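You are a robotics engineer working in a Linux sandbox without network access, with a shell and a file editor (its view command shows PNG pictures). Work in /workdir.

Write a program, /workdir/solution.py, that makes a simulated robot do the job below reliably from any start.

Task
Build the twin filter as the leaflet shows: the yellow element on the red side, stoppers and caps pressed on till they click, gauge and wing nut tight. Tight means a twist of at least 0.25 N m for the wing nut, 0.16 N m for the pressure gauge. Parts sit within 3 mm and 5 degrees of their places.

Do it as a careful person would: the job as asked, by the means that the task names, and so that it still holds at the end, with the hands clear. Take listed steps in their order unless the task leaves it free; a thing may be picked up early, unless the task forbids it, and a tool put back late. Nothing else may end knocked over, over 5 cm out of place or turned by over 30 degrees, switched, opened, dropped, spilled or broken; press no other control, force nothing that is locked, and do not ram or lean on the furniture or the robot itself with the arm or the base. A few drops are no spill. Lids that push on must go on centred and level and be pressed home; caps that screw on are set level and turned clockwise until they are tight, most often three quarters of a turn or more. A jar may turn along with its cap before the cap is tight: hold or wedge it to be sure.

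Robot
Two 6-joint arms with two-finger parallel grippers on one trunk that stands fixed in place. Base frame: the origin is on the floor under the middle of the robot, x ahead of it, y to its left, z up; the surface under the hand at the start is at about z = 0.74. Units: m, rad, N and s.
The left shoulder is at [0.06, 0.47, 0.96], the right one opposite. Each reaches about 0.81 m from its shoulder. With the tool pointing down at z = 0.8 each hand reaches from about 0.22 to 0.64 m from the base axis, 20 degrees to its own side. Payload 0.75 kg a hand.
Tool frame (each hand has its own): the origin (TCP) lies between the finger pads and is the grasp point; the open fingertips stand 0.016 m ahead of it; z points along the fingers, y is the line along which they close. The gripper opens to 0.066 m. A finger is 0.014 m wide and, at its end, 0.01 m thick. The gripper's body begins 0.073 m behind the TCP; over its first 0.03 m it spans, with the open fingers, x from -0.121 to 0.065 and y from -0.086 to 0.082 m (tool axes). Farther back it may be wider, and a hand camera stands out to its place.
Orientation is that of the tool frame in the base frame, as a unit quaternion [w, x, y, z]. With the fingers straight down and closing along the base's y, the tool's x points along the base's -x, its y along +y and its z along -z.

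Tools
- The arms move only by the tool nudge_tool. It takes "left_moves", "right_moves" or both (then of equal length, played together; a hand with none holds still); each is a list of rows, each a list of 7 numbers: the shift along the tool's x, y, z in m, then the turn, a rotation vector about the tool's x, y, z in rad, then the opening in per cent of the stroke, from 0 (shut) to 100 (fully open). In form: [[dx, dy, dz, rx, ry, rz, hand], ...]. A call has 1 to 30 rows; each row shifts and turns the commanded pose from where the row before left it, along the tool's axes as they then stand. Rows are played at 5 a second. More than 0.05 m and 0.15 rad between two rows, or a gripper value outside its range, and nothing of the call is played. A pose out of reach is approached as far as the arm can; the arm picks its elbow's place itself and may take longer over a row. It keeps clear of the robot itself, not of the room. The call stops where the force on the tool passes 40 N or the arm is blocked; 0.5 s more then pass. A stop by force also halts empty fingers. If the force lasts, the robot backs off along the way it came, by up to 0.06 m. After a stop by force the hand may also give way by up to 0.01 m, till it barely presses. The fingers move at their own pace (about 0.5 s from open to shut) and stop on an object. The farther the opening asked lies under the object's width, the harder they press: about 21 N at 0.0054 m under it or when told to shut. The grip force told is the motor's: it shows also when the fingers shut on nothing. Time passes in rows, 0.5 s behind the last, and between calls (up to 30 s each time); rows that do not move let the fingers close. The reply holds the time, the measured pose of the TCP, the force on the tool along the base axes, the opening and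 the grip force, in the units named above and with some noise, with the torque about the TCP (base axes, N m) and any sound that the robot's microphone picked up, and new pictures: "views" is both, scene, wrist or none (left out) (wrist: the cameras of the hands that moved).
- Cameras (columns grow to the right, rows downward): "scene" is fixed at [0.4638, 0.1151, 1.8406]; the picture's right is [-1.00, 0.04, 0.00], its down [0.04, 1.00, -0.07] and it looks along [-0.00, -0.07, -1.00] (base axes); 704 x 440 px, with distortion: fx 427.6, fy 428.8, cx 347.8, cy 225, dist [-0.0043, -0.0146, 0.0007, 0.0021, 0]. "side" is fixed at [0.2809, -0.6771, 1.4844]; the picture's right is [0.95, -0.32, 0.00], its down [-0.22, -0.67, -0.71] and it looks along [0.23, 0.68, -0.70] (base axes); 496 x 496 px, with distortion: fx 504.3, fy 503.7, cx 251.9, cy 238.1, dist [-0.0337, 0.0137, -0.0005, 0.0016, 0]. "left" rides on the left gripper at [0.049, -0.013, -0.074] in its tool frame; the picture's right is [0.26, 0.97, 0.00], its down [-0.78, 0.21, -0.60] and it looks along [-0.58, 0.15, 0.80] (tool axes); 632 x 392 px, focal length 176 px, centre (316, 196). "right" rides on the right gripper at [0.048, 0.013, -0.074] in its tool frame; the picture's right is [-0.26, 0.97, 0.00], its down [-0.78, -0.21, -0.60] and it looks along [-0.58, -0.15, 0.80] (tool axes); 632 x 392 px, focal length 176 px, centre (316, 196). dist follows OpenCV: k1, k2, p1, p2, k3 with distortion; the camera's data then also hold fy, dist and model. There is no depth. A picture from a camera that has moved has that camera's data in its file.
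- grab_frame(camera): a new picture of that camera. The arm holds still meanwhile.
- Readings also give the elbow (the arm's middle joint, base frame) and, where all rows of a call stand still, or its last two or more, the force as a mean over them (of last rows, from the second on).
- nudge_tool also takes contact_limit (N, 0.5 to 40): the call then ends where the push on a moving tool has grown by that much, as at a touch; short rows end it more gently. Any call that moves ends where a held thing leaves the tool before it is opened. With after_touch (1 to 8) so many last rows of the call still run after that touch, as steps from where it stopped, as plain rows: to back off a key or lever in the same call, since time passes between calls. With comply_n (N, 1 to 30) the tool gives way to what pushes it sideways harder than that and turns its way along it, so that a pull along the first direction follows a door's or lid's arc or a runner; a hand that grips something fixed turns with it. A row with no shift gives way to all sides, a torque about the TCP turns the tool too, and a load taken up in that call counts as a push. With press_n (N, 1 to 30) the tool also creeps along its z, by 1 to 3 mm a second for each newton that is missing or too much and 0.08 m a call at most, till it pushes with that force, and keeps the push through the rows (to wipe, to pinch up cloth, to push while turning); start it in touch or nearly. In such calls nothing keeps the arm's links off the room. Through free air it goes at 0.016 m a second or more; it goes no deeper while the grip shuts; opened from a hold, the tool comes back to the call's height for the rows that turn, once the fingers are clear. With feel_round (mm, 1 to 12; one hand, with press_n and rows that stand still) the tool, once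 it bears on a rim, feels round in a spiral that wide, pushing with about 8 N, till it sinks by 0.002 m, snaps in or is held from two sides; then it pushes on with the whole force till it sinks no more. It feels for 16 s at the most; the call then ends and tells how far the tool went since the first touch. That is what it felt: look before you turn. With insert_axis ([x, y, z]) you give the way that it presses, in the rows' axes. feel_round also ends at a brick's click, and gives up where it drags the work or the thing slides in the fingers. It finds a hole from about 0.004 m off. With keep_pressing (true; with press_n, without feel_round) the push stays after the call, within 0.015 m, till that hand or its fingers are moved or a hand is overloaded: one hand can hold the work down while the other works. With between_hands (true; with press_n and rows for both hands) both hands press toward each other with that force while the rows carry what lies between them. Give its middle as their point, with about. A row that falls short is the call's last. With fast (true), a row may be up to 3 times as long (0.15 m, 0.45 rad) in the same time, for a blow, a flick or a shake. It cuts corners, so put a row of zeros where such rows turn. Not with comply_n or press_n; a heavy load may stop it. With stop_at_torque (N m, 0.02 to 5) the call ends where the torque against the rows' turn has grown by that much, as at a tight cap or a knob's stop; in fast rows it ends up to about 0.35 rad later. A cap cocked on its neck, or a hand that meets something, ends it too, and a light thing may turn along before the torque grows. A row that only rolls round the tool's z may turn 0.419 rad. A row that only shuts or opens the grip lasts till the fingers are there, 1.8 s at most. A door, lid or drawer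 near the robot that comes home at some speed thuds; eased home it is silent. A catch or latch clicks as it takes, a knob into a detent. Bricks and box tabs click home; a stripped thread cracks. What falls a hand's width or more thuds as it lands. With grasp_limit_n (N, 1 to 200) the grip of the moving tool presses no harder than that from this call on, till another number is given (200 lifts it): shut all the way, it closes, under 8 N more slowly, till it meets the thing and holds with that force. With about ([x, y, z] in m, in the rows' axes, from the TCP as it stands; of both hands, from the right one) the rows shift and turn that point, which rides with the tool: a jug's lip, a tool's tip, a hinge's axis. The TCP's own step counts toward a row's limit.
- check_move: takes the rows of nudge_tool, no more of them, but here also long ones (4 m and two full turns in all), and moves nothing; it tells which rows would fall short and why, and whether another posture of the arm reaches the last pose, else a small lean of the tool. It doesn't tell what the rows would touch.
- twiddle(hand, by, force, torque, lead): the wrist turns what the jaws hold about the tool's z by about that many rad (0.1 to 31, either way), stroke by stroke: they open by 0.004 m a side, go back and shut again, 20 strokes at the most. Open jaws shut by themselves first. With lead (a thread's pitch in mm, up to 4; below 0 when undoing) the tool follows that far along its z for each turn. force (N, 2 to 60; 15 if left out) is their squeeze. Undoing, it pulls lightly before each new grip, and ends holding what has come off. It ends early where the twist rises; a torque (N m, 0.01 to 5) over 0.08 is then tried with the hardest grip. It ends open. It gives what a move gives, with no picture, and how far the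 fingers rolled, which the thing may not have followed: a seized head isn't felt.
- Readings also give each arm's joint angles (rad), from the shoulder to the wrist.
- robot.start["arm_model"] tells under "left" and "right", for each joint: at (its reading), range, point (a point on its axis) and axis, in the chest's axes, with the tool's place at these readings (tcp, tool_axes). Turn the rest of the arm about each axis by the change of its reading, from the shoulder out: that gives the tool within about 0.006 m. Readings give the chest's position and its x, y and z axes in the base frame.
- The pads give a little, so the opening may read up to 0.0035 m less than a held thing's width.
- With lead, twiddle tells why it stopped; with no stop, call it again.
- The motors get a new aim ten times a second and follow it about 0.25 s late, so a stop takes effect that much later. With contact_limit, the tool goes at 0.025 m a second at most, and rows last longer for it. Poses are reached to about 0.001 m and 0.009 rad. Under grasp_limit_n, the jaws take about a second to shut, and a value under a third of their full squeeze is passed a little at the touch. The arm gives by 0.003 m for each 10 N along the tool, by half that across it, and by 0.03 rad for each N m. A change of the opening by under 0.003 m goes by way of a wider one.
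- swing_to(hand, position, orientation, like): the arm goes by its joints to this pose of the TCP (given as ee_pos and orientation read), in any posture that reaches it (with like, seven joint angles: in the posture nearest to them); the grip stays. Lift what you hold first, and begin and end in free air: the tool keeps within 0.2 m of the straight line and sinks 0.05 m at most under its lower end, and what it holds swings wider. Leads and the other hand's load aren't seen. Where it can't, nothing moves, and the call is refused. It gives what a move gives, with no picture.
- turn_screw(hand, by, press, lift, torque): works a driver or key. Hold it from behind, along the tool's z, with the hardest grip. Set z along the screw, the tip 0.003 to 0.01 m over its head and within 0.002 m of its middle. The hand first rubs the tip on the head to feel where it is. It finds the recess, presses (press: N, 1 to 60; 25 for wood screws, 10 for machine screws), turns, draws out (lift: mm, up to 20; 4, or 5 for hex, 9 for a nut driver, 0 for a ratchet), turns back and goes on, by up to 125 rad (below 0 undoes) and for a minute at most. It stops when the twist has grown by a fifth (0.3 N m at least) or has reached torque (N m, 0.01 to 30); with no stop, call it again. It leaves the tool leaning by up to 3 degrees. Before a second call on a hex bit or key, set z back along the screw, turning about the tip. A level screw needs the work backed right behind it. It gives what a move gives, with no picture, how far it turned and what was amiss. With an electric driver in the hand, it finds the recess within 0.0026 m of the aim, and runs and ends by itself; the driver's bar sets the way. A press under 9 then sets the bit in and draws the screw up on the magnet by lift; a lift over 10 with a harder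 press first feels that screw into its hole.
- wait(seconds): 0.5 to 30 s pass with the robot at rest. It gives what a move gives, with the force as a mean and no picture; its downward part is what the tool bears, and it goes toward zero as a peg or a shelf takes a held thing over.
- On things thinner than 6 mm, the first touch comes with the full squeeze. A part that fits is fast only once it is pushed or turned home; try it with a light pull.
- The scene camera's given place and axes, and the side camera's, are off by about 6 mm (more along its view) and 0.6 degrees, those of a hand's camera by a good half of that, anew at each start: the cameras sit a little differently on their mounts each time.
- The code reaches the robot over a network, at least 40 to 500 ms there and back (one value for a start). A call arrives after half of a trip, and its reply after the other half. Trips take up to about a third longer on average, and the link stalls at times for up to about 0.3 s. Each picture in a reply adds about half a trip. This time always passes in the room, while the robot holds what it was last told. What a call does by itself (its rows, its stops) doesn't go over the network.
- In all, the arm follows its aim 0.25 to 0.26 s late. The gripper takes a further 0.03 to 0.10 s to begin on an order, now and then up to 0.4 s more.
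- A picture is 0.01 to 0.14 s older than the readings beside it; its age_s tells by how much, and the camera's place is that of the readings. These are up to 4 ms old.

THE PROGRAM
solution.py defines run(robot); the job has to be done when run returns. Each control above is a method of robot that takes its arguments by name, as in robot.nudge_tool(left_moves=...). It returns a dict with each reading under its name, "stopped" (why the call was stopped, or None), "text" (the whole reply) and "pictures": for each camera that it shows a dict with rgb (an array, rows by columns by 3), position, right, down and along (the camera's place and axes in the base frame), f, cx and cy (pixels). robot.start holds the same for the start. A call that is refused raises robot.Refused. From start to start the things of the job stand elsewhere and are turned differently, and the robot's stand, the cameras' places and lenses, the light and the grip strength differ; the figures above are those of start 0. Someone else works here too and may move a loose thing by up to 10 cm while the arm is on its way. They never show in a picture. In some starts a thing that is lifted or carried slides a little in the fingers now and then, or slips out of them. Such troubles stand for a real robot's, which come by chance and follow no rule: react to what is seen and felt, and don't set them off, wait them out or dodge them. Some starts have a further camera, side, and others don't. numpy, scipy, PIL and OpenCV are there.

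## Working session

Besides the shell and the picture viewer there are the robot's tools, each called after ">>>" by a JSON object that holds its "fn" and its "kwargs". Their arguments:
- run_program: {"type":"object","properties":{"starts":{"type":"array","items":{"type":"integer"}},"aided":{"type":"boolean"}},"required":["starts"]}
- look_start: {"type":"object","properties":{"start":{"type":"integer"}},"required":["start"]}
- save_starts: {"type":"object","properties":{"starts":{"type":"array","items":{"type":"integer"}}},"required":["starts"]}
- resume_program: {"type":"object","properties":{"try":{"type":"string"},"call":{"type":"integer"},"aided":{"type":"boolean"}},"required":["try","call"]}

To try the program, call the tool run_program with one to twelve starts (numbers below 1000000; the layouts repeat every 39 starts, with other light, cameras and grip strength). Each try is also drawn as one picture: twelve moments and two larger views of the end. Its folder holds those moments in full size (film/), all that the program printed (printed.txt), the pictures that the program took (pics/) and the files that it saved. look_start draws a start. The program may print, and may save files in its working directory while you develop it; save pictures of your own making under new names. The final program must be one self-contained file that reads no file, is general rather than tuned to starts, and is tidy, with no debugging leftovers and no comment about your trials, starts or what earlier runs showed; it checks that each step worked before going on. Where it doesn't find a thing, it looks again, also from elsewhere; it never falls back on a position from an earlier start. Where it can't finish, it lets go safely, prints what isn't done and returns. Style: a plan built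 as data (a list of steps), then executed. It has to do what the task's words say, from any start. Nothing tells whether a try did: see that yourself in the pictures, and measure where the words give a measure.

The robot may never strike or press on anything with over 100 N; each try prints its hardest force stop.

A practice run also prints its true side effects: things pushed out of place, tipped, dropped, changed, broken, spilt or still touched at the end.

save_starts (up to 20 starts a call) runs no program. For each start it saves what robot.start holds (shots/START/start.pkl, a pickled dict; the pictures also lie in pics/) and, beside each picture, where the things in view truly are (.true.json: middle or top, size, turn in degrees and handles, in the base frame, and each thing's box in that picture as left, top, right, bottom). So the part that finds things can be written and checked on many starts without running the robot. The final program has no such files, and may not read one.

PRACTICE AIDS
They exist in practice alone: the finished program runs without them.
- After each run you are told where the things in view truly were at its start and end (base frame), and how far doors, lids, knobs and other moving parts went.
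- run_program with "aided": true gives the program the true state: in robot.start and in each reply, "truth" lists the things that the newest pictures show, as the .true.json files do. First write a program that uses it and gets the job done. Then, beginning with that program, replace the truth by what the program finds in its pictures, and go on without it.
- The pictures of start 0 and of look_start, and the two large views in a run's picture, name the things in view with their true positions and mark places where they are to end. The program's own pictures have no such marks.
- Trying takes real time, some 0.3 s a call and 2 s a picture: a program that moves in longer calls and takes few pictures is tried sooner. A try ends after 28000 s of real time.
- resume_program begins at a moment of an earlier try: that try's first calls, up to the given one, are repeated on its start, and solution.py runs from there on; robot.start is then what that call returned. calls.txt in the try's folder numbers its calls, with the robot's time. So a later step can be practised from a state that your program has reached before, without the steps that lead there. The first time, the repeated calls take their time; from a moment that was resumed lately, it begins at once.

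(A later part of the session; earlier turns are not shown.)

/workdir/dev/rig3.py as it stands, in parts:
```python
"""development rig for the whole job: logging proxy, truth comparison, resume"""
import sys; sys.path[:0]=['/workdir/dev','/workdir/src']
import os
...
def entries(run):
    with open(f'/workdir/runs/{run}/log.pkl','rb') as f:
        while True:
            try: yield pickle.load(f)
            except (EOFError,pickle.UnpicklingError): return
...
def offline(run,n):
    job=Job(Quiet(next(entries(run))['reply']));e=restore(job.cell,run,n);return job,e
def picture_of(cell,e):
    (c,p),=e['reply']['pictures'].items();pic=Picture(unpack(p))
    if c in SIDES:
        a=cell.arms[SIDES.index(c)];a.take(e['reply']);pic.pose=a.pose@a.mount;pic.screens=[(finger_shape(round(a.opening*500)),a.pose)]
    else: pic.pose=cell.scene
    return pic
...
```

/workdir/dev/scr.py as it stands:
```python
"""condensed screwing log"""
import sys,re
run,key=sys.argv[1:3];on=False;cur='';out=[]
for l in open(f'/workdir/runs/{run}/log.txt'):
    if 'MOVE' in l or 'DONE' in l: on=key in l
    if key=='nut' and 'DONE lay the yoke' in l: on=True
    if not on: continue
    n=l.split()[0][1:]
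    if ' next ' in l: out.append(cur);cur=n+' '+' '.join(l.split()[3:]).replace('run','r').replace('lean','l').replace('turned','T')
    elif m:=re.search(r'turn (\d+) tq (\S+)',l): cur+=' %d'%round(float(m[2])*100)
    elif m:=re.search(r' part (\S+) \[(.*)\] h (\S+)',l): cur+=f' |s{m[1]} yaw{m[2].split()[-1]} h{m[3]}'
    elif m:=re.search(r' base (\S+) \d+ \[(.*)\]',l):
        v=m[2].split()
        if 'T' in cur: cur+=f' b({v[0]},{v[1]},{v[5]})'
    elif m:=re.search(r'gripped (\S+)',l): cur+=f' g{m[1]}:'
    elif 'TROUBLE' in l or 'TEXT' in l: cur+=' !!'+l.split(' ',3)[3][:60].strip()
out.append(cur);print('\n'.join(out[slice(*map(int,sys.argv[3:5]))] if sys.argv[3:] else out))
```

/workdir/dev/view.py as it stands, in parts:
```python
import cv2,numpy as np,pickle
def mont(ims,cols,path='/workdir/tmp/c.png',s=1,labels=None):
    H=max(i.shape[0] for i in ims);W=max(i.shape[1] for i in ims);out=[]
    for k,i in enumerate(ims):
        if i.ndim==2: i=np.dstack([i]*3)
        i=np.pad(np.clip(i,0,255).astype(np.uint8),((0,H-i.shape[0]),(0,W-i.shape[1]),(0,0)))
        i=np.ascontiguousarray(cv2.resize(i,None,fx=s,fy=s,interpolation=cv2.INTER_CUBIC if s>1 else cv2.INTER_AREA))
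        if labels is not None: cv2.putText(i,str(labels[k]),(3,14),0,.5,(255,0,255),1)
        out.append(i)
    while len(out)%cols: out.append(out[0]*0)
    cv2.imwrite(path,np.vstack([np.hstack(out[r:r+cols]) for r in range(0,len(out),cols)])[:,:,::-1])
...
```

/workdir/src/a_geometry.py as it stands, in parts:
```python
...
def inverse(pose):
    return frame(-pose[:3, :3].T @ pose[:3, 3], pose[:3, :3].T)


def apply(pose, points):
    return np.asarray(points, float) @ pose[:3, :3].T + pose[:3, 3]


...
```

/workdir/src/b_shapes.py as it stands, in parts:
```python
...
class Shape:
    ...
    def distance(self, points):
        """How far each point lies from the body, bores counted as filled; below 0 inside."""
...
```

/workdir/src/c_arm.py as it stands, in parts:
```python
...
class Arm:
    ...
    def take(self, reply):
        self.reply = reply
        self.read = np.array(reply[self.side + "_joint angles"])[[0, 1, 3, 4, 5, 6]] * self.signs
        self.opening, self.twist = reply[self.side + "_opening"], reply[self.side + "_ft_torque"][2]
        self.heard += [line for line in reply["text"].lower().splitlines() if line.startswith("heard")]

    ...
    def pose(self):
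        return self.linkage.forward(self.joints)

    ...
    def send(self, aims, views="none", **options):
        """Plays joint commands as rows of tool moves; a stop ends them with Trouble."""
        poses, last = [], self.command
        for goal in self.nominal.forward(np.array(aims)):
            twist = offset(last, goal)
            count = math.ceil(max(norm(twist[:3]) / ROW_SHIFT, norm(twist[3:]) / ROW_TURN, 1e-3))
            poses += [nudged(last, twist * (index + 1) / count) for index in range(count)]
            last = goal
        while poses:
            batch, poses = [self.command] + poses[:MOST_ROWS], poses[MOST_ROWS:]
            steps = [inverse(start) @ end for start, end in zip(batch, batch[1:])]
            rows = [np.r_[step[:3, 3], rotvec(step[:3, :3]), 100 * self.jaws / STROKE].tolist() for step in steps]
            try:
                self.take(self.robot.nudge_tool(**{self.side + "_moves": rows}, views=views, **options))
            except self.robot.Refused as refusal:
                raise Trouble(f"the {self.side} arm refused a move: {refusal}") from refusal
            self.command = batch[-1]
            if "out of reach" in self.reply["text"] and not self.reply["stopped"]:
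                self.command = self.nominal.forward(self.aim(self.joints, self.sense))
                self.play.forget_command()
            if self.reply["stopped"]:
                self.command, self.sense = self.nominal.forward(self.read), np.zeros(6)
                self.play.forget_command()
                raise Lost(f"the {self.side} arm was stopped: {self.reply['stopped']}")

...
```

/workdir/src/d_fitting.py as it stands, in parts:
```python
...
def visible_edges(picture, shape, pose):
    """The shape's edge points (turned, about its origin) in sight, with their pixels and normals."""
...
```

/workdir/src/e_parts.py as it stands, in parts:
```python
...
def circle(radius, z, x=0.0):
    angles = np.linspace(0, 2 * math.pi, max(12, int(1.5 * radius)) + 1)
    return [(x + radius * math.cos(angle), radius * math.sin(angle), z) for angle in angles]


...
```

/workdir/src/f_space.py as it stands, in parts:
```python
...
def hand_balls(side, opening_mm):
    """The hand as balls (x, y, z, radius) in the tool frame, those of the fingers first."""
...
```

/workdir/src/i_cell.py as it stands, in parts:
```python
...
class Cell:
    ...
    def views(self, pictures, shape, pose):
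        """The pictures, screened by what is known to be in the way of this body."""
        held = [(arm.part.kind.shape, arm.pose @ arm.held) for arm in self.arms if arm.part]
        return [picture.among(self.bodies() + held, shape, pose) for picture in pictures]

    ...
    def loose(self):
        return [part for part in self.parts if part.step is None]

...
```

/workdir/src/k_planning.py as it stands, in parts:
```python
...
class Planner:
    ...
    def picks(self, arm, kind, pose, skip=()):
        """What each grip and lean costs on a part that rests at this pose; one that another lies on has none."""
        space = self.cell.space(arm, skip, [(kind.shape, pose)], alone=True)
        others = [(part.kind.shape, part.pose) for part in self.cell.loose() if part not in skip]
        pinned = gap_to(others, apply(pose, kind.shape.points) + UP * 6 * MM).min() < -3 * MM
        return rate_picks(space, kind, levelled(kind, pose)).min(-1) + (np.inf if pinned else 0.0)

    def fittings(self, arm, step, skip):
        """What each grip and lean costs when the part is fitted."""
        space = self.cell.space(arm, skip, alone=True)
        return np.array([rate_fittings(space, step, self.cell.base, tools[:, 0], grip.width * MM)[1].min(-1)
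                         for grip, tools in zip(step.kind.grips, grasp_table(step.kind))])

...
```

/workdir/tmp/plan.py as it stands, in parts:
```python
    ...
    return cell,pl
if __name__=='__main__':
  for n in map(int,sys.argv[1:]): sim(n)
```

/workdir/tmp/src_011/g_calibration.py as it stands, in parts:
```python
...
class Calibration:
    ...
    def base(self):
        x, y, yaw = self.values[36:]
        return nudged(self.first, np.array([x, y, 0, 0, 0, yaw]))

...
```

```bash
cd /workdir && sed -i 's/    if not on: continue/    if not on or l[0]!="[": continue/' dev/scr.py && python dev/scr.py 012_start10 nut 0 12; echo; python dev/scr.py 012_start13 nut 0 22 | cut -c1-200; sed -n '/^\[1020 /,/^\[1037 /p' runs/012_start10/log.txt | cut -c1-150
```

```text
 g46.7: 10 5 11 6 6 4 6 6 2 7 6 9 6 3 8 6 9 10
699 left 48 r 180 l 0 T 0 b(0.7,-0.5,0.) |s0.76 yaw0.5 h8.1 g47.0: 5 10 6 0 6 6 1 5 5 5 2 6 3 11 7 5 2 5
728 left 48 r 180 l 0 T 180 b(0.2,-0.1,-0.) |s0.75 yaw0.4 h7.4 g46.8: 5 5 2 7 6 7 7 9 8 6 7 6 0 4 11 12 3 7
756 left 48 r 180 l 0 T 360 b(-1.1,-0.4,-0.) |s0.74 yaw0.1 h6.8 g47.0: 6 6 5 8 4 9 7 5 6 8 8 8 3 6 7 7 6 8
786 left 48 r 180 l 0 T 540 b(0.2,0.5,-0.) |s0.76 yaw-0.3 h5.8 g47.0: 6 6 5 5 8 4 3 7 2 3 6 6 7 3 6 5 7 8
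815 left 48 r 180 l 0 T 720 b(-0.2,1.2,0.2) |s0.75 yaw0.3 h5.3 g47.0: 7 7 3 4 8 8 8 8 7 3 7 3 7 2 8 6 3 4
845 left 48 r 180 l 0 T 900 b(-1.2,0.5,0.1) |s0.77 yaw-0.1 h4.9 g46.7: 11 3 6 3 7 6 4 7 6 4 7 5 8 4 3 8 4 6
874 left 48 r 180 l 0 T 1080 b(0.9,0.3,-0.) |s0.76 yaw0.3 h4.1 g47.1: 6 5 7 7 8 11 6 9 6 7 4 7 6 6 12 1 9 10
902 left 48 r 180 l 0 T 1260 b(-1.3,0.2,0.) |s0.76 yaw-0.2 h3.4 g47.0: 7 8 5 7 6 9 4 6 3 4 8 8 3 7 5 7 11 10
932 left 48 r 180 l 0 T 1440 b(0.2,0.7,0.) |s0.76 yaw0.1 h2.9 g46.9: 5 9 8 5 3 4 7 4 7 6 8 10 7 4 8 10 6 7
962 left 48 r 180 l 0 T 1620 b(-0.8,0.4,0.) |s0.76 yaw0.2 h2.0 g47.2: 5 5 4 6 6 7 6 7 6 8 5 6 5 3 6 2 4 5
991 left 48 r 180 l 0 T 1800 b(1.1,0.2,0.1) |s0.76 yaw0.6 h1.7 g47.0: 7 9 5 9 8 5 5 4 5 4 5 11 10 4 7 9 8 11

 g46.9: 6 10 8 6 8 6 12 7 10 6 9 11 12 11 7 9 1 6
954 right 48 r 180 l 0 T 0 b(-0.5,0.2,0.) |s0.75 yaw0.4 h7.8 g46.9: 7 9 8 7 4 6 6 5 2 8 8 8 5 4 4 5 8 7
982 right 48 r 180 l 0 T 180 b(-0.2,-0.3,0.) |s0.75 yaw0. h7.0 g47.1: 5 6 8 4 5 6 9 7 2 5 8 5 3 6 5 8 4 8
1010 right 48 r 180 l 0 T 360 b(-0.8,-0.1,0.) |s0.76 yaw-0.1 h6.2 !!the right fingers met something
1036 right 48 r 180 l 0 T 0 b(-1.1,0.4,0.1) |s0.75 yaw-0.1 h6.5 g46.9: 6 6 7 8 6 4 6 4 4 5 2 6 1 8 5 5 8 6
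1064 right 48 r 180 l 0 T 180 b(1.2,0.1,-0.1) |s0.75 yaw0.7 h5.9 g46.7: 8 5 8 3 6 6 2 2 4 5 0 7 3 5 7 5 6 0
1093 right 48 r 180 l 0 T 360 b(-0.2,-0.2,0.) |s0.76 yaw-0.3 h5.0 g46.8: 8 4 8 5 5 7 8 6 7 4 7 5 8 7 5 7 1 4
1121 right 48 r 180 l 0 T 540 b(0.1,-0.3,0.) |s0.75 yaw0.1 h4.3 g46.7: 9 6 2 5 10 10 5 5 6 4 6 8 6 7 7 8 4 7
1151 right 48 r 180 l 0 T 720 b(-0.2,0.4,0.) |s0.75 yaw-0.1 h3.9 g47.0: 3 8 8 7 5 2 8 11 6 7 6 5 8 8 5 3 3 5
1180 right 48 r 180 l 0 T 900 b(0.3,-0.6,-0.) |s0.77 yaw0.4 h3.2 g46.9: -1 8 3 6 5 6 6 5 4 5 3 6 8 6 8 8 7 3
1209 right 48 r 180 l 0 T 1080 b(-0.1,1.,0.1) |s0.74 yaw0.1 h2.6 g46.9: 4 5 4 5 8 6 4 4 7 9 5 7 7 6 8 10 10 9
1237 right 48 r 180 l 0 T 1260 b(-0.,-1.,-0.1) |s0.74 yaw0.4 h2.0 g46.9: 8 3 9 4 6 5 7 5 5 5 8 2 6 0 5 5 6 5
1265 right 48 r 180 l 0 T 1440 b(-0.7,-0.1,-0.) |s0.74 yaw0.4 h1.1 g46.8: 6 6 3 9 7 5 7 6 2 5 4 8 5 6 4 10 9 9
1294 right 48 r 180 l 0 T 1620 b(-0.7,-0.9,-0.3) |s0.74 yaw-0.1 h0.6 g46.9: 10 21 25 27 39 44 57 33 !!['stopped in row 5 (right hand): the held thing left the too !!the right arm was stopped: stopped 
1333 right 48 r 180 l 0 T 0 b(-0.6,-0.1,0.1) |s0.40 yaw1.1 h1.0 g5.5: !!the jaws did not close on the wing nut
1362 right 48 r 180 l 0 T 0 b(-0.2,-0.4,0.1) |s0.39 yaw6.9 h0.5 g0.4: !!the jaws did not close on the wing nut
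1394 right 48 r 180 l 0 T 0 b(-0.3,-0.,0.1) |s0.40 yaw-2.6 h0.0 g16.0: !!the jaws did not close on the wing nut
1422 right 48 r 180 l 0 T 0 b(-0.7,0.1,0.1) |s0.44 yaw-10. h1.0 g0.0: !!the jaws did not close on the wing nut
1450 right 48 r 180 l 0 T 0 b(-0.5,0.3,0.) |s0.42 yaw7.3 h0.8 g0.0: !!the jaws did not close on the wing nut
1478 right 48 r 180 l 0 T 0 b(-0.1,0.6,-0.) |s0.37 yaw-6.2 h1.2 g6.6: !!the jaws did not close on the wing nut
1507 right 48 r 180 l 0 T 0 b(0.,0.3,0.) |s0.38 yaw2.1 h1.2 g0.0: !!the jaws did not close on the wing nut
1536 right 48 r 135 l 10 T 0 b(-0.5,-0.5,0.1) |s0.40 yaw-5.7 h0.9 !!['stopped in row 3 (right hand): the held thing left the too !!the right arm was stopped: stopped in row 3 (right hand): th
[1020 1811s]   next left 48 run 180 lean 0 turned 1980
[1024 1826s]   base 0.77 221 [-1.   0.5 -0.1  0.  -0.  -0. ]
[1024 1826s]   part 0.76 [ 0.  -0.5 -0.3  0.   0.1  0.3] h 1.1
[1026 1829s]   at grasp 0 [ 0.2  0.6 -0.1  0.2  0.   0. ]
[1028 1832s]   gripped 46.6 force 33.2
[1029 1833s]     turn 10 tq 0.16 [ 0.  -0.   0.8] tilt 0.2 F [-8. 11. -0.] op 46.6 
[1030 1835s]     turn 20 tq 0.19 [-0.2  0.3  1. ] tilt 0.1 F [ 3. -4.  9.] op 46.6 
[1031 1836s]     turn 30 tq 0.22 [-0.5  0.1  0.3] tilt 0.1 F [-7.  8.  2.] op 46.6 
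[1032 1838s]     turn 40 tq 0.31 [-0.7  0.1  0.8] tilt 0.2 F [-9. 10.  0.] op 46.6 
[1033 1839s]     turn 50 tq 0.37 [-0.4  0.3  0.3] tilt 0.1 F [-4.  5.  4.] op 46.6 
[1034 1841s]     turn 60 tq 0.45 [-0.3  0.3  0.7] tilt 0.1 F [-2.  1.  6.] op 46.6 
[1035 1842s]     turn 70 tq 0.53 [ 0.  -0.5  0.2] tilt 0.0 F [ 12. -15.   4.] op 46.6 
[1036 1844s] TEXT ['stopped in row 5 (left hand): the held thing left the tool; the commanded pose is now the measured one']
[1036 1844s] TROUBLE the left arm was stopped: stopped in row 5 (left hand): the held thing left the tool; the commanded pose is now the measured one
[1042 1855s]   scene base 0.78 [ 2.7  1.6  0.  -0.  -0.   0.6]
[1060 1908s] STOCK missing []
[1060 1908s]   next left 48 run 180 lean 0 turned 0
[1064 1922s]   base 0.77 228 [-0.3  0.2 -0.6  0.  -0.1 -0.1]
[1064 1922s]   part 0.40 [ -0.1  -0.7  -0.4   0.1   0.1 -12.2] h 1.0
[1066 1926s]   at grasp 0 [-0.6  0.5 -1.3  0.3  0.3 -0.2]
[1068 1928s]   gripped 0.3 force 25.0
[1069 1930s] TROUBLE the jaws did not close on the wing nut
[1072 1938s]   scene base 0.67 [  7.1 -11.6  -0.1   0.    0.   -1.7]
[1088 1987s]   weak wing nut 0.34 498/212 fitted true-est [ 0. -1. -2.] tilt 0
[1088 1987s] STOCK missing []
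[1088 1987s]   next left 48 run 180 lean 0 turned 0
[1092 2002s]   base 0.77 208 [ 0.1 -0.3 -0.3  0.1 -0.  -0.2]
[1092 2002s]   part 0.38 [ -0.4  -0.4  -0.3   0.    0.  -11.8] h 1.1
[1094 2006s]   at grasp 0 [-0.5  0.7 -0.6  0.1  0.   0.2]
[1096 2008s]   gripped 0.0 force 25.9
[1097 2010s] TROUBLE the jaws did not close on the wing nut
[1101 2021s]   scene base 0.69 [  6.2 -10.2  -0.1   0.    0.   -1.6]
[1116 2063s]   weak wing nut 0.40 318/212 fitted true-est [-1. -0. -2.] tilt 0
[1116 2063s] STOCK missing []
[1116 2063s]   next left 48 run 150 lean 20 turned 0
[1120 2077s]   base 0.77 183 [-0.3  0.6  0.1  0.1  0.  -0.1]
[1120 2077s]   part 0.45 [ 0.1 -0.1 -1.4 -0.   0.  -3.9] h 0.0
[1122 2080s]   at grasp 0 [-0.2  1.  -0.1 -0.   0.2  0. ]
[1124 2082s]   gripped 0.0 force 26.3
[1125 2084s] TROUBLE the jaws did not close on the wing nut
[1129 2096s]   scene base 0.76 [ 5.2 -4.5 -0.1  0.   0.  -1. ]
[1146 2143s]   weak wing nut 0.32 454/212 fitted true-est [-1.  0. -2.] tilt 0
[1146 2143s] STOCK missing []
[1146 2143s]   next left 48 run 135 lean 20 turned 0
[1150 2186s]   base 0.77 186 [-0.3  0.2 -0.3  0.  -0.  -0.2]
[1150 2186s]   part 0.44 [-0.2 -0.4 -0.9  0.  -0.   4. ] h 0.5
[1152 2189s]   at grasp 0 [ 1.9  0.9  0.3 -0.1 -0.1  0.2]
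[1154 2192s]   gripped 0.2 force 25.7
[1155 2193s] TROUBLE the jaws did not close on the wing nut
[1158 2201s]   scene base 0.78 [ 4.4 -3.2 -0.1 -0.   0.  -0.3]
[1176 2255s]   weak wing nut 0.34 393/212 fitted true-est [ 0. -1. -2.] tilt 0
[1176 2255s] STOCK missing []
[1176 2255s]   next left 48 run 135 lean 20 turned 0
[1180 2269s]   base 0.77 183 [ 0.  -0.9  0.  -0.  -0.  -0.1]
[1180 2269s]   part 0.44 [-0.4 -0.3 -0.2 -0.   0.1 -0.7] h 1.2
[1182 2272s]   at grasp 0 [ 0.9  0.7  0.8 -0.   0.1  0. ]
[1184 2275s]   gripped 0.1 force 25.7
[1185 2276s] TROUBLE the jaws did not close on the wing nut
[1188 2284s]   scene base 0.73 [ 6.2 -4.4 -0.2  0.   0.  -1.5]
[1206 2348s]   weak wing nut 0.32 413/212 fitted true-est [ 0. -0. -2.] tilt 0
[1206 2348s] STOCK missing []
[1206 2348s]   next left 48 run 135 lean 30 turned 0
[1210 2380s]   base 0.71 162 [-0.1  0.  -0.4  0.   0.   0.1]
[1210 2380s]   part 0.36 [ 0.2 -0.1 -1.4 -0.1  0.   3.5] h -0.0
[1212 2382s]   at grasp 0 [-0.3  1.  -2.9  0.3  0.2 -0.1]
[1214 2385s]   gripped 15.3 force 32.7
[1215 2387s] TROUBLE the jaws did not close on the wing nut
[1219 2399s]   scene base 0.79 [-0.1  0.6 -0.1 -0.   0.   0.1]
[1234 2439s]   weak wing nut 0.37 498/212 fitted true-est [ 0. -0. -2.] tilt 0
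[1234 2439s] STOCK missing []
[1234 2439s]   next left 48 run 135 lean 30 turned 0
[1238 2452s]   base 0.71 163 [-0.2 -0.6 -0.2  0.   0.1 -0.1]
[1238 2452s]   part 0.41 [  0.1   0.1  -1.4  -0.    0.  -17.1] h 0.0
[1240 2456s]   at grasp 0 [ 0.9  0.9 -1.1 -0.   0.1 -0. ]
[1242 2458s]   gripped 0.0 force 24.4
[1243 2460s] TROUBLE the jaws did not close on the wing nut
[1246 2467s]   scene base 0.70 [ 6.8 -6.2 -0.   0.   0.  -1.6]
[1263 2520s]   weak wing nut 0.36 464/212 fitted true-est [ 1.  0. -2.] tilt 0
[1263 2520s] STOCK missing []
[1263 2520s]   next left 48 run 135 lean 40 turned 0
[1267 2534s]   base 0.68 84 [ 0.2  0.6  0.1  0.1  0.  -0.2]
[1267 2534s]   part 0.41 [ 0.4  0.3 -1.6 -0.   0.  -9.7] h -0.2
[1269 2538s]   at grasp 0 [ 0.2  0.1  0.5  0.1  0.2 -0.2]
[1271 2540s]   gripped 0.2 force 22.9
[1272 2543s] TROUBLE the jaws did not close on the wing nut
[1275 2551s]   scene base 0.80 [-0.  -0.4  0.  -0.   0.   0.2]
[1292 2603s]   weak wing nut 0.37 462/212 fitted true-est [ 0.  0. -2.] tilt 0
[1292 2603s] STOCK missing []
[1292 2603s]   next left 48 run 135 lean 40 turned 0
[1296 2617s]   base 0.68 88 [-0.3 -0.9 -0.3  0.   0.  -0.4]
[1296 2617s]   part 0.36 [ 0.3  0.3 -1.2 -0.1  0.  -6. ] h 0.2
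[1299 2622s]   at grasp 1.5 [ 0.3  2.1 -1.5  0.5 -0.1  0.2]
[1301 2624s]   gripped 0.0 force 25.4
[1302 2626s] TROUBLE the jaws did not close on the wing nut
[1305 2634s]   scene base 0.80 [ 2.9 -1.1 -0.  -0.   0.  -0.1]
[1321 2680s]   weak wing nut 0.29 333/212 fitted true-est [ 1.  0. -2.] tilt 0
[1321 2680s] STOCK missing []
[1321 2680s]   next left 48 run 135 lean 40 turned 0
[1325 2714s]   base 0.70 95 [ 0.4 -0.  -0.   0.1  0.1 -0.5]
[1325 2714s]   part 0.34 [ 0.4  0.  -2.1 -0.1  0.1 -7.3] h -0.7
[1327 2717s]   at grasp 0 [-0.4 -0.7  0.6  0.1  0.2 -0.3]
[1329 2720s]   gripped 0.0 force 23.8
[1330 2722s] TROUBLE the jaws did not close on the wing nut
[1333 2730s]   scene base 0.77 [ 4.8 -4.7 -0.   0.   0.  -0.8]
[1350 2782s]   weak wing nut 0.36 282/212 fitted true-est [ 1. -0. -2.] tilt 0
[1350 2782s] STOCK missing []
[1350 2782s]   next left 48 run 120 lean 30 turned 0
[1354 2795s]   base 0.71 165 [-0.1 -0.7 -0.2  0.   0.  -0. ]
[1354 2795s]   part 0.40 [ -0.1   0.1  -0.9  -0.1  -0.  -11. ] h 0.5
[1357 2800s]   at grasp 1.5 [-0.6 -0.8  0.   0.1 -0.  -0.2]
[1359 2802s]   gripped 0.0 force 25.3
[1360 2804s] TROUBLE the jaws did not close on the wing nut
[1362 2812s] END cpu 212
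```

```bash
cd /workdir && cat > dev/pics.py <<'E'
"""python dev/pics.py run n1 n2 ... : wrist/scene pictures nearest to these calls, with the known parts drawn in"""
from rig3 import *
def draw(im,pic,shape,pose,col,k):
    for u in visible_edges(pic,shape,pose)[1]: cv2.circle(im,tuple(np.round((u+.5)*k-.5).astype(int)),1,col,-1)
def tile(run,n,k=1.5,over=True,crop=None):
    for e in entries(run):
        if e['n']>=n and e['reply'].get('pictures') and e['n']>0: break
    job,_=offline(run,e['n']);cell=job.cell;pic=picture_of(cell,e);im=cv2.resize(pic.rgb[:,:,::-1],None,fx=k,fy=k,interpolation=cv2.INTER_CUBIC)
    if over:
        for p in cell.parts:
            held=[a for a in cell.arms if a.part is p];P=held[0].pose@held[0].held if held else p.pose
            draw(im,cell.views([pic],p.kind.shape,P)[0],p.kind.shape,P,(0,0,255) if held else (255,0,255),k)
    if crop: x,y,w,h=[int(v*k) for v in crop];im=im[y:y+h,x:x+w].copy()
    cv2.putText(im,f"{run} {e['n']}",(5,18),0,.6,(0,255,255),2);return im
def sheet(tiles,cols=2):
    H,W=max(t.shape[0] for t in tiles),max(t.shape[1] for t in tiles);tiles=[np.pad(t,((0,H-t.shape[0]),(0,W-t.shape[1]),(0,0))) for t in tiles]
    while len(tiles)%cols: tiles.append(tiles[0]*0)
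    cv2.imwrite('/workdir/tmp/c.png',np.vstack([np.hstack(tiles[i:i+cols]) for i in range(0,len(tiles),cols)]))
if __name__=='__main__':
    T=[];run=None;over=True;k=1.25;crop=None
    for a in sys.argv[1:]:
        if a=='plain': over=False
        elif a=='zoom': k,crop=2.6,(200,100,240,200)
        elif 'start' in a: run=a
        else: T.append(tile(run,int(a),k,over,crop))
    sheet(T,3 if crop else 2);print('ok')
E
cd dev && python pics.py 012_start10 140 1020 1060 1088
```

```text
ok
```

View /workdir/tmp/c.png

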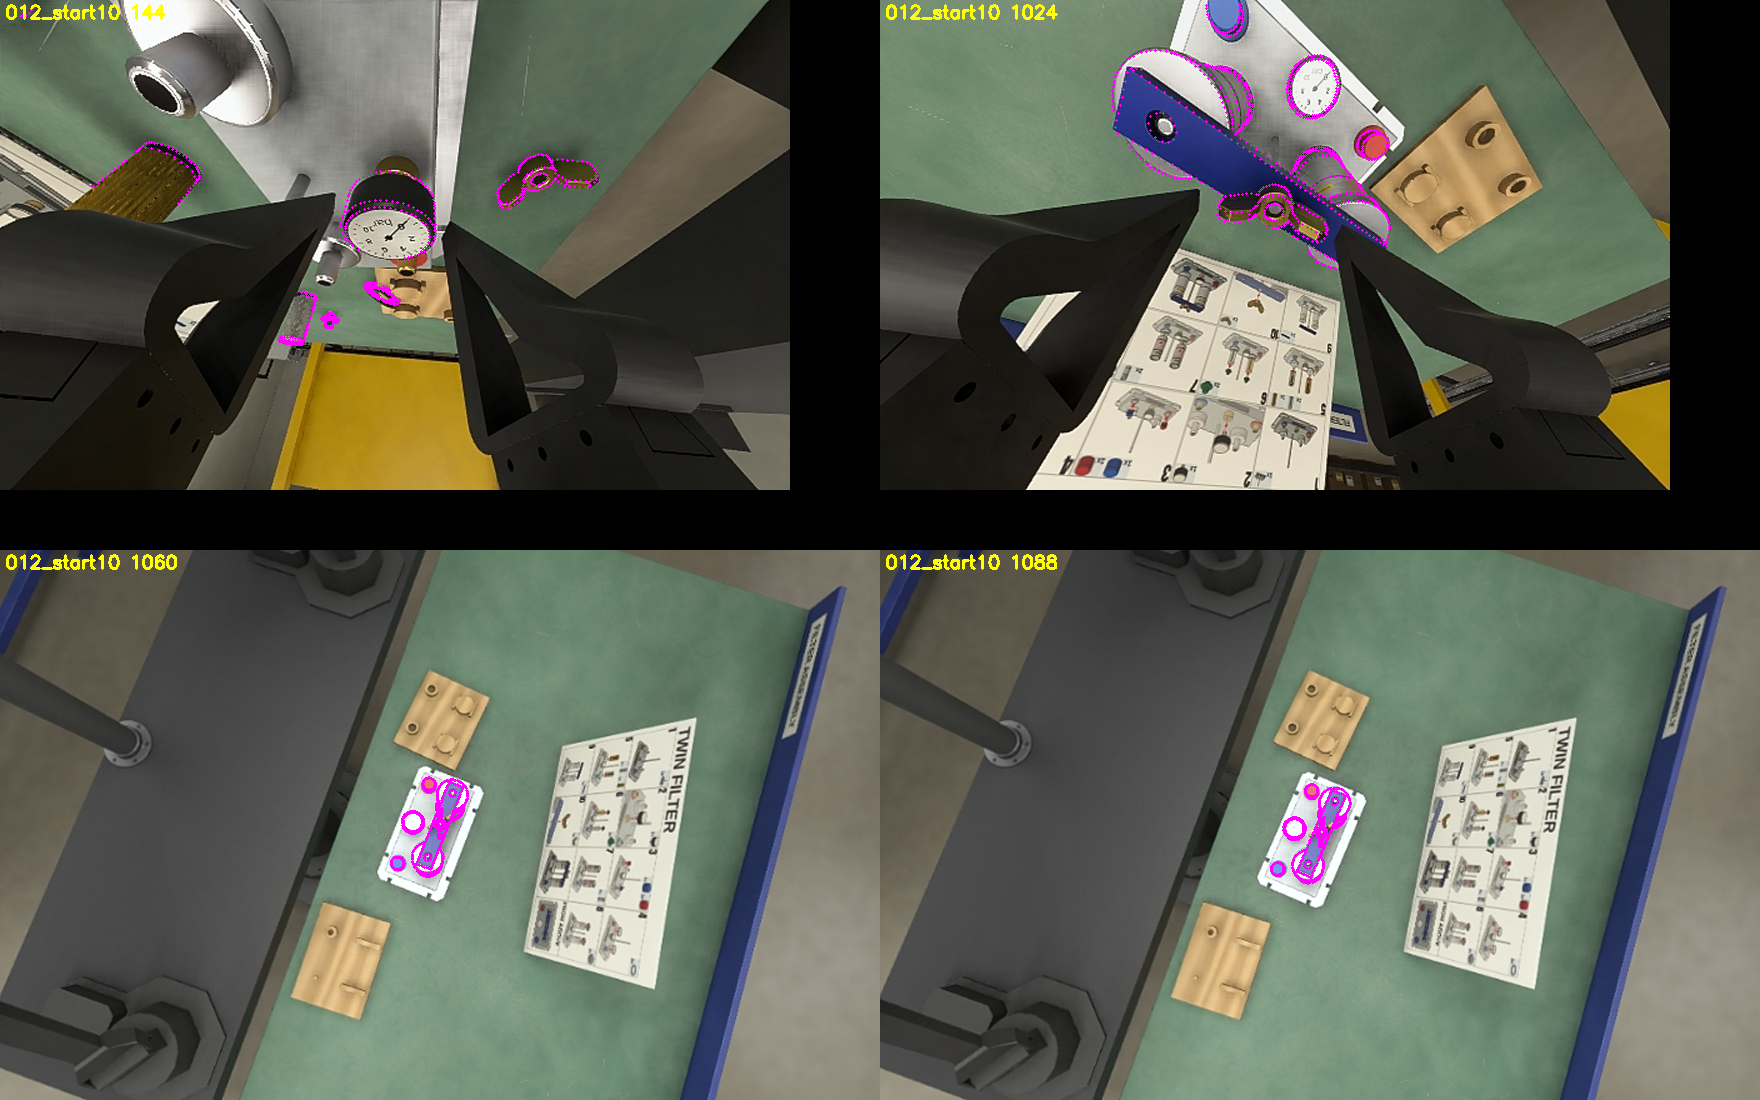

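```bash
cd /workdir && cat > tmp/tq.py <<'E'
import sys; sys.path[:0]=['/workdir/dev']
from rig3 import *
def strokes(run,side,a,b,clear=False):
    job,_=offline(run,a);cell=job.cell;arm=cell.arms[SIDES.index(side)]
    for e in entries(run):
        if a<=e['n']<=b and e['call']=='nudge_tool':
            arm.take(e['reply']);T=arm.pose;M=np.array(e['reply'][side+'_ft_torque']);s=''
            if clear:
                balls=hand_balls(side,round(arm.opening/MM));P=apply(T,balls[:,:3]);d=BASE.distance(apply(inverse(cell.base),P))-balls[:,3];i=d.argmin()
                rod=apply(inverse(T)@cell.base,np.array([[0,17.8,184.4]])*MM)[0]*1e3
                s='gap %.1f ball %s rod top in tool %s'%(d[i]*1e3,balls[i]*1e3,rod)
            print(e['n'],'Mz %.2f roll %.2f'%(M[2],-M@T[:3,2]),s)
        if e['n']>b: break
strokes('012_start10','left',153,158,1);print();strokes('012_start10','left',128,134,1);print();strokes('012_start13','right',89,93,1)
E
python tmp/tq.py; grep -E "^\[(8[89]|9[0-4]) " runs/012_start13/log.txt | cut -c1-120
```

```text
153 Mz 0.13 roll 0.16 gap 6.3 ball [ -93.    0. -125.   40.] rod top in tool [-74.7 -33.6 -94.8]
154 Mz 0.12 roll 0.05 gap 1.2 ball [ -93.    0. -125.   40.] rod top in tool [-80.3 -26.  -92.8]
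155 Mz 0.13 roll 0.05 gap -2.5 ball [ -93.    0. -125.   40.] rod top in tool [-84.  -17.4 -91.2]
156 Mz 0.37 roll 0.26 gap -5.1 ball [ -93.    0. -125.   40.] rod top in tool [-86.9  -9.8 -91.1]
157 Mz 0.90 roll 1.08 gap -4.8 ball [ -93.    0. -125.   40.] rod top in tool [-84.3  -8.3 -91.1]
158 Mz 1.02 roll 1.24 gap -4.2 ball [ -93.    0. -125.   40.] rod top in tool [-81.7  -7.8 -91.2]

128 Mz 0.12 roll -0.05 gap 1.5 ball [ -93.    0. -125.   40.] rod top in tool [-84.6 -17.6 -86.8]
129 Mz 0.11 roll -0.03 gap -0.5 ball [ -93.    0. -125.   40.] rod top in tool [-86.4  -9.  -86.2]
130 Mz 0.12 roll -0.08 gap -0.7 ball [ -93.    0. -125.   40.] rod top in tool [-87.3   0.3 -85.5]
131 Mz 0.19 roll -0.04 gap -0.0 ball [ -93.    0. -125.   40.] rod top in tool [-87.4   9.5 -85.6]
132 Mz 0.06 roll -0.12 gap 1.8 ball [ -93.    0. -125.   40.] rod top in tool [-85.4  18.6 -86.6]
133 Mz 0.09 roll 0.02 gap 5.7 ball [ -93.    0. -125.   40.] rod top in tool [-81.4  27.  -87.5]
134 Mz 0.00 roll -0.10 gap 10.3 ball [ -93.    0. -125.   40.] rod top in tool [-76.4  35.2 -89.6]

89 Mz 0.07 roll -0.16 gap 15.5 ball [ 17. -34. -41.  11.] rod top in tool [ 65.1 -47.2 -95.9]
90 Mz 0.06 roll -0.06 gap 10.2 ball [ 17. -34. -41.  11.] rod top in tool [ 57.6 -49.9 -98. ]
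91 Mz 0.09 roll 0.04 gap 6.0 ball [ 19.  -34.5 -52.   12. ] rod top in tool [  49.6  -52.2 -101.1]
92 Mz 0.65 roll 0.40 gap 3.1 ball [ 19.  -34.5 -52.   12. ] rod top in tool [  43.5  -52.1 -103.5]
93 Mz 0.05 roll -0.02 gap 3.1 ball [ 19.  -34.5 -52.   12. ] rod top in tool [  43.4  -52.2 -103. ]
[88 240s]     turn 100 tq 0.05 [-0.1  0.6  3.5] tilt 0.7 F [ -7. -16.   5.] op 38.2 
[89 241s]     turn 110 tq 0.07 [0.4 1.  2.6] tilt 0.7 F [ -8. -18.   3.] op 38.2 
[90 243s]     turn 120 tq 0.06 [0.5 1.3 3.2] tilt 0.6 F [ -9. -19.   4.] op 38.2 
[91 244s]     turn 130 tq 0.09 [0.3 0.9 2.9] tilt 0.5 F [ -8. -16.   3.] op 38.2 
[92 245s]     turn 140 tq 0.65 [0.4 1.1 2.7] tilt 0.6 F [-4. -6.  6.] op 38.2 
[94 248s]   next right 40 run 150 lean 20 turned 0
```

```bash
cd /workdir && grep -E "MOVE|DONE|TROUBLE|STUCK|WRONG|STOCK|END|SLID" runs/012_start1/log.txt | head -16 | cut -c1-130; python dev/scr.py 012_start1 gauge; cat > tmp/dbg.py <<'E'
import sys; sys.path[:0]=['/workdir/dev']
from rig3 import *
def show(c): return [[(int(round(l/DEG)),float(round(x,1))) for l,x in zip(LEANS,f) if np.isfinite(x)] for f in c]
job,e=offline('012_start1',547);cell,pl=job.cell,job.planner
p=[p for p in cell.loose() if p.kind is RING][0];print(p.pose[:3,3]*1e3,cell.base[:3,3]*1e3)
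for a in cell.arms: print(a.side,show(pl.fittings(a,PLAN[4],[p])),show(pl.fittings(a,PLAN[4],cell.loose())),show(pl.picks(a,RING,p.pose,[p])))
E
python tmp/dbg.py
```

```text
[59 201s] STOCK missing []
[59 201s] MOVE screw in the pressure gauge | left pressure gauge cost 3.8  cpu 32
[236 535s] DONE screw in the pressure gauge true [0.6 0.  1.2] tilt 0 ([0.355, 0.153], -91.0)
[238 540s] MOVE press the red cap on the red port | left red port cap cost 0.7  cpu 40
[251 567s]   held 0.77 56 SLID [-0.8  0.1  0.9  0.9  6.4 -0.1] op 22.9
[268 593s] DONE press the red cap on the red port true [-0.4 -0.4  1.5] tilt 0 ([0.354, 0.153], -91.0)
[270 599s] MOVE press the blue cap on the blue port | right blue port cap cost 2.3  cpu 42
[303 658s] DONE press the blue cap on the blue port true [ 0.7 -0.6  0.5] tilt 0 ([0.354, 0.153], -91.0)
[305 664s] MOVE lay a seal ring on the red side | left seal ring cost 2.3  cpu 45
[352 742s] DONE lay a seal ring on the red side true [ 0.7  0.2 -0.3] tilt 0 ([0.354, 0.153], -91.0)
[355 749s] MOVE lay a seal ring on the blue side | None None cost inf  cpu 51
[355 749s] TROUBLE no hand can get at the seal ring
[373 804s] STOCK missing []
[373 804s] MOVE lay a seal ring on the blue side | None None cost inf  cpu 54
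[373 804s] TROUBLE no hand can get at the seal ring
[390 857s] STOCK missing []
 g38.4: 14 14 16 21 17 14 16 18 20 22 16 15
102 left 40 r 135 l 20 T 0 b(-3.,0.6,-1.3) |s0.74 yaw-0. h2.4 g38.5: 11 15 17 12 1 18 11 7 7 2 0 10 7 14
125 left 40 r 105 l 20 T 140 b(-0.7,0.6,-0.3) |s0.88 yaw0. h2.6 g38.0: 11 14 9 10 11 13 16 3 8 4 2
145 left 40 r 135 l 20 T 250 b(-0.7,0.2,-0.1) |s0.78 yaw0. h2.4 g38.5: 13 11 15 8 8 14 8 8 7 11 1 5 9 11
170 left 40 r 120 l 40 T 390 b(0.2,2.2,-0.) |s0.73 yaw-0. h2.2 g38.3: 9 17 16 16 20 17 20 21 21 50 51
191 left 40 r 135 l 20 T 493 b(-5.3,-1.1,-0.2) |s0.78 yaw-0. h1.2 g38.4: 12 15 19 14 6 8 8 9 5 2 1 3 11 9
214 left 40 r 120 l 40 T 633 b(0.3,0.2,0.1) |s0.74 yaw0. h1.2 g38.4: 16 12 15 15 23 17 20 21 14 53 45
[572.7 328.8 738.2] [352.8 159.5 740. ]
left [[(-50, 1.1), (-40, 0.9), (-30, 0.7), (-20, 0.5), (-10, 0.4), (0, 0.3), (10, 0.5), (20, 0.6), (30, 0.8), (40, 1.0), (50, 1.2), (60, 2.3)]] [[(-50, 1.1), (-40, 0.9), (-30, 0.7), (-20, 0.5), (-10, 0.4), (0, 0.3), (10, 0.5), (20, 0.6), (30, 0.8), (40, 1.0), (50, 1.2), (60, 2.3)]] [[]]
right [[(-50, 2.1), (-40, 1.4), (-30, 1.0), (-20, 1.2), (20, 1.6), (30, 0.8), (40, 1.2), (50, 1.7), (60, 2.7), (70, 3.4)]] [[(-50, 2.1), (-40, 1.4), (-30, 1.0), (-20, 1.2), (20, 1.6), (30, 0.8), (40, 1.2), (50, 1.7), (60, 2.7), (70, 3.4)]] [[]]
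```

```bash
cd /workdir && f(){ awk -v a=$2 -v b=$3 '{n=substr($1,2)+0} n>=a&&n<=b' runs/$1/log.txt | sed 's/^\[\([0-9]*\) [0-9]*s\] */\1 /; s/  */ /g; s/F \[[^]]*\] //' | cut -c1-110; }; f 012_start13 362 399 | grep -v "base 0"; echo; f 012_start10 300 337 | grep -v "base 0"; declare -f f | sed 's/^f ()/lg ()/' > dev/lg.sh
```

```text
362 held 0.64 215 False [-0.4 0.3 -0.9 0.3 -0.3 -0.1] op 52.3
362 hover [-1.5 0.2 43.5] tilt 0.1 op 52.3 true [-2.1 1.1 43.7] tilt 1
364 held 0.65 216 False [-0.4 0.4 -0.9 0.4 -0.3 -0.1] op 52.3
364 hover [ 2.7 -0.1 44.4] tilt 0.5 op 52.3 true [ 2. 0.3 43.7] tilt 1
366 held 0.63 216 False [-0.5 0.4 -0.8 0.3 -0.3 -0.1] op 52.3
366 hover [-0.9 -1.5 41.2] tilt 0.3 op 52.3 true [-1. -0.9 40.7] tilt 1
368 held 0.65 216 False [-0.4 0.3 -0.8 0.3 -0.4 -0. ] op 52.3
368 hover [-0.2 0.1 43.7] tilt 0.3 op 52.3 true [-0.1 1.2 43.7] tilt 0
369 to 39 [-0.6 0. 38.7] tilt 0.4 op 52.3 
370 to 36 [ 0.3 1.7 36.5] tilt 0.3 op 52.3 
371 to 33 [-0.3 1.2 33.5] tilt 0.3 op 52.3 
372 to 30 [ 2.5 0.5 31.1] tilt 0.8 op 52.3 
373 to 27 [ 0.7 -0.1 27.7] tilt 0.2 op 52.3 
374 to 24 [ 0.4 0. 23.8] tilt 0.4 op 52.3 
375 to 22 [ 0.2 -0.2 22.4] tilt 0.1 op 52.3 
376 held 0.62 215 False [-0.4 0.3 -1.1 0.2 -0.3 -0. ] op 52.3
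376 hover [-0.6 -0.4 21.9] tilt 0.1 op 52.3 true [-1. 0.1 21.7] tilt 1
378 held 0.62 215 False [-0.4 0.3 -1.1 0.3 -0.3 -0.1] op 52.3
378 hover [ 0.6 -1.2 20.5] tilt 0.4 op 52.3 true [ 1. 0.2 20.7] tilt 1
380 held 0.63 215 False [-0.4 0.3 -1.1 0.2 -0.3 -0. ] op 52.3
380 hover [-0.6 0.4 20. ] tilt 0.3 op 52.3 true [-1.1 1.1 19.7] tilt 0
382 held 0.60 215 False [-0.4 0.3 -1.2 0.2 -0.2 -0. ] op 52.3
382 hover [-0.2 -1.2 17.9] tilt 0.2 op 52.3 true [-0. 0.2 16.7] tilt 1
384 held 0.62 215 False [-0.4 0.3 -1.1 0.3 -0.2 -0. ] op 52.3
384 hover [ 0.5 -1. 19.9] tilt 0.2 op 52.3 true [ 1. 0.2 19.7] tilt 1
386 held 0.62 215 False [-0.4 0.3 -1.1 0.2 -0.3 -0. ] op 52.3
386 hover [ 1.1 -0.5 21.2] tilt 0.2 op 52.3 true [ 1. 0.2 20.7] tilt 1
388 held 0.64 215 False [-0.4 0.3 -1.1 0.2 -0.2 -0. ] op 52.3
388 hover [ 0.7 0.7 21.9] tilt 0.1 op 52.3 true [ 0.9 2.2 21.7] tilt 0
389 to 16 [ 1.1 -0.7 17.7] tilt 0.3 op 52.3 
390 to 13 [-0.1 0.4 13.5] tilt 0.2 op 52.3 
391 to 10 [-0.9 0.6 10.8] tilt 0.1 op 52.3 
392 to 7 [0.6 0.3 7.8] tilt 0.2 op 52.3 
393 to 4 [0. 0.3 4.1] tilt 0.1 op 52.3 
394 to 1 [0.3 0.4 3.1] tilt 0.2 op 52.3 
395 to -2 [-0.7 1.1 1.7] tilt 0.1 op 52.3 
399 inspect 0.85 61 True [ 0.7 -0.5 -0.3 -4.6 -5.4 0. ]
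399 TROUBLE the seal ring does not sit in its place

300 held 0.68 216 False [ 0.1 0. -1.3 -1. 0.1 0.4] op 52.4
300 hover [ 0.1 -0.4 23.2] tilt 0.3 op 52.4 true [ 0.1 0.3 22.7] tilt 1
302 held 0.66 216 False [ 0.2 0. -1.2 -0.9 0.2 0.3] op 52.4
302 hover [-0.8 -0.9 19.2] tilt 0.6 op 52.4 true [-0.8 -0.8 18.7] tilt 1
304 held 0.65 216 False [ 0.2 0. -1.3 -1. 0.2 0.4] op 52.4
304 hover [-1.2 -1.1 19.6] tilt 0.4 op 52.4 true [-0.8 -0.8 18.7] tilt 1
306 held 0.70 216 False [ 0.1 0. -1.2 -1. 0.2 0.4] op 52.4
306 hover [ 1.8 0.3 24.8] tilt 0.5 op 52.4 true [ 2.1 0.4 23.7] tilt 0
308 held 0.68 216 False [ 0.2 0. -1.3 -1. 0.1 0.4] op 52.4
308 hover [ 0. 0.2 20.8] tilt 0.2 op 52.4 true [ 0.1 1.3 19.7] tilt 0
309 to 16 [ 0.7 0.5 16.6] tilt 0.3 op 52.4 
310 to 13 [ 0.8 -0. 13.7] tilt 0.1 op 52.4 
311 to 10 [ 0.6 0.3 13.8] tilt 0.1 op 52.4 
312 to 7 [ 0.5 0.7 13.9] tilt 0.2 op 52.4 
312 STUCK
314 held 0.67 216 False [ 0.1 0. -1.2 -0.9 0.4 0.3] op 52.4
314 hover [ 1.1 0.1 22.7] tilt 0.2 op 52.4 true [ 1.1 0.3 21.7] tilt 0
316 held 0.68 216 False [ 0.1 0. -1.2 -1. 0.3 0.4] op 52.4
316 hover [ 1.4 -0.4 20.7] tilt 0.3 op 52.4 true [ 1.1 0.3 19.7] tilt 0
318 held 0.68 216 False [ 0.1 0. -1.2 -1. 0.3 0.4] op 52.4
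318 hover [ 0.6 0.2 21.4] tilt 0.2 op 52.4 true [ 1.1 0.3 20.7] tilt 0
319 to 16 [ 0.5 -0.4 16.7] tilt 0.4 op 52.4 
320 to 13 [ 1. 0. 14.4] tilt 0.3 op 52.4 
321 to 10 [ 0.6 0.5 13.1] tilt 0.2 op 52.4 
322 to 7 [ 0.2 0.4 13.1] tilt 0.2 op 52.4 
322 STUCK
324 held 0.68 215 False [ 0.1 0.1 -1.3 -1. 1.1 0.4] op 52.4
324 hover [-1.4 0.2 23. ] tilt 0.8 op 52.4 true [-1.9 1.2 22.7] tilt 1
326 held 0.68 215 False [ 0.2 0.1 -1.4 -1. 1.1 0.4] op 52.4
326 hover [-0.5 0.1 21.3] tilt 0.2 op 52.4 true [-0.9 0.2 20.7] tilt 1
327 to 16 [-1.7 -0.3 14.9] tilt 0.5 op 52.4 
328 to 13 [-0.3 0.2 13.3] tilt 0.3 op 52.4 
329 to 10 [-0.2 0.4 10.5] tilt 0.2 op 52.4 
330 to 7 [-0.4 0.4 7.6] tilt 0.2 op 52.4 
331 to 4 [-0.5 0.2 5. ] tilt 0.2 op 52.4 
332 to 1 [-0.1 0.6 3.4] tilt 0.1 op 52.4 
333 to -2 [0.2 1.1 2.4] tilt 0.1 op 52.4 
337 inspect 0.73 78 False [ 0.2 -0.5 0.6 0.1 -0. 0. ]
337 DONE lay a seal ring on the blue side true [ 0.1 0.3 -0.3] tilt 0 ([0.378, 0.03], -93.0)
```

```bash
cd /workdir && for s in 10 11 13; do grep -h -E "inspect" runs/012_start$s/log.txt | sed 's/^\[\([0-9]*\) [0-9]*s\] *inspect/\1/; s/  */ /g' | tr '\n' ';'; echo; done; echo; grep -h "upended" runs/012*/log.txt | sed 's/.*merits//' | tr '\n' ';'; echo; grep -h "sight" runs/012*/log.txt | awk '{print $4}' | sort | head -12 | tr '\n' ' '; echo; grep -h " held " runs/012*/log.txt | awk '{print $4}' | sort | head -12 | tr '\n' ' '; echo; grep -h "  base " runs/012*/log.txt | awk '{print $4, $5}' | sort | head -12 | tr '\n' ';';echo; grep -h "  onto " runs/012*/log.txt | awk '{print $4, $5}' | sort | head -8 | tr '\n' ';'; echo; grep -h " F [0-9]" runs/012*/log.txt | awk '{print $4}' | tr '\n' ' '; echo;  grep -h TEXT runs/012*/log.txt | sed 's/.*TEXT//; s/[0-9.]\+/N/g' | sort | uniq -c | sort -rn | cut -c1-250; grep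 -h -E "found" runs/012*/log.txt | awk '{for(i=4;i<9;i++) if($i ~ /^[01]\.[0-9][0-9]$/){print $i,$4,$5; break}}' | sort | head -12 | tr '\n' ';'; source dev/lg.sh; lg 012_start13 1010 1020
```

```text
274 0.87 103 False [-0.4 0.3 1.3 0. 0. 0. ];337 0.73 78 False [ 0.2 -0.5 0.6 0.1 -0. 0. ];373 0.75 147 False [ 0. -0.2 0.6 0.1 -0.1 0. ];404 0.73 147 False [-0.2 0.8 0.7 0.6 -0. -0. ];509 0.67 212 False [0.4 0.3 0.3 0. 0.1 0. ];550 0.62 211 False [-0.5 0.1 -0.5 -0.2 0.3 0. ];581 0.77 120 False [ 1.8 0.4 -1.1 -0.2 0.1 -0. ];616 0.72 127 False [ 0.2 0.8 -0.4 -0.5 0.4 -0. ];656 0.84 140 False [ 0.4 0.7 -0.4 -0.5 0.5 0.2];
421 0.80 121 False [-0.1 -0. 0.8 0.2 0. 0. ];497 0.81 126 False [ 0.3 -0.2 0.8 0. -0.3 -0. ];541 0.77 169 False [-0. -0.1 0.9 0.1 -0.3 0. ];574 0.58 155 False [ 0.5 -0. 1.4 -0.1 -0.2 0. ];676 0.73 227 False [-0.1 -0.6 1. 0.2 -0. 0. ];730 0.68 175 False [-0. -0.3 -0.2 -0.5 -0.5 -0. ];760 0.70 150 False [ 0.6 -0.3 0.1 -0.4 0.4 -0. ];796 0.70 136 False [ 0.3 0.2 0.6 -1. 0.1 -0. ];846 0.85 152 False [ 0.8 0.6 0.3 -0.2 -0.4 -0.2];
399 0.85 61 True [ 0.7 -0.5 -0.3 -4.6 -5.4 0. ];466 0.71 69 False [ 0.2 -0.5 -0.1 -0. -0. 0. ];527 0.80 123 False [ 0.1 -0.1 0.3 -0.1 -0.1 -0. ];567 0.73 145 False [ 0.3 -0.5 0.1 -0.8 -0.6 0. ];612 0.69 161 True [-5.2 3.3 3. 2.5 3.7 -0. ];752 0.66 238 False [ 0.2 0.3 -0.4 -0.1 0.3 0. ];800 0.69 214 False [ 0.5 -0.7 -0.2 -0.6 -0.3 0. ];830 0.71 117 False [ 1. 0.4 -0.6 -0.1 -0.3 -0. ];859 0.70 121 False [ 0.3 0.7 0.1 -0.7 0.1 0. ];907 0.81 173 False [ 0.2 0.1 0.2 -0. 0.7 0.1];

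 4.9 4.3; 4.8 4.2; 4.6 4.0; 4.2 3.7; 5.0 4.3; 4.9 4.3; 4.8 4.2; 4.6 4.0; 4.6 4.2; 4.6 3.5; 4.6 4.0; 4.1 2.2; 5.1 4.5; 4.8 4.4; 4.8 4.2; 4.7 4.2; 5.2 4.8; 5.1 3.9; 5.5 3.8; 5.3 2.8; 4.9 4.4; 4.9 4.2; 4.7 4.1; 4.5 4.0; 3.8 3.7; 3.5 2.7; 3.8 2.2; 3.7 1.8; 3.6 1.9;
0.49 0.52 0.53 0.56 0.57 0.57 0.58 0.58 0.59 0.59 0.59 0.59 
0.55 0.55 0.57 0.57 0.57 0.58 0.58 0.58 0.58 0.58 0.58 0.58 
0.56 394;0.56 410;0.57 177;0.57 217;0.57 279;0.57 285;0.57 348;0.57 389;0.57 395;0.57 408;0.57 415;0.58 138;
0.53 113;0.56 112;0.57 110;0.57 111;0.62 147;0.64 155;0.64 165;0.65 157;
6 9 12 15 18 6 6 6 9 12 6 6 6 9 6 6 6 6 9 12 6 6 6 
     14  ['heard: snap']
      2  ['stopped in row N (right hand): the held thing left the tool; the commanded pose is now the measured one']
      2  ['heard: pop']
      1  ['stopped in row N (left hand): the held thing left the tool; the commanded pose is now the measured one']
0.78 polished tube;0.78 wing nut;0.81 wing nut;0.82 polished tube;0.84 polished tube;0.84 wing nut;0.85 polished tube;0.87 polished tube;0.89 polished tube;0.91 wing nut;0.95 polished tube;0.98 polished tube;1010 next right 48 run 180 lean 0 turned 360
1014 base 0.81 130 [-0.8 -0.1 -0.5 -0.1 0. 0. ]
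1014 part 0.76 [ 0.5 -0.2 -1.4 -0.1 0.1 -0.1] h 6.2
1018 at grasp 3 [ 2.3 1.8 4.9 0.7 -0.7 -0.1]
1018 TROUBLE the right fingers met something
```

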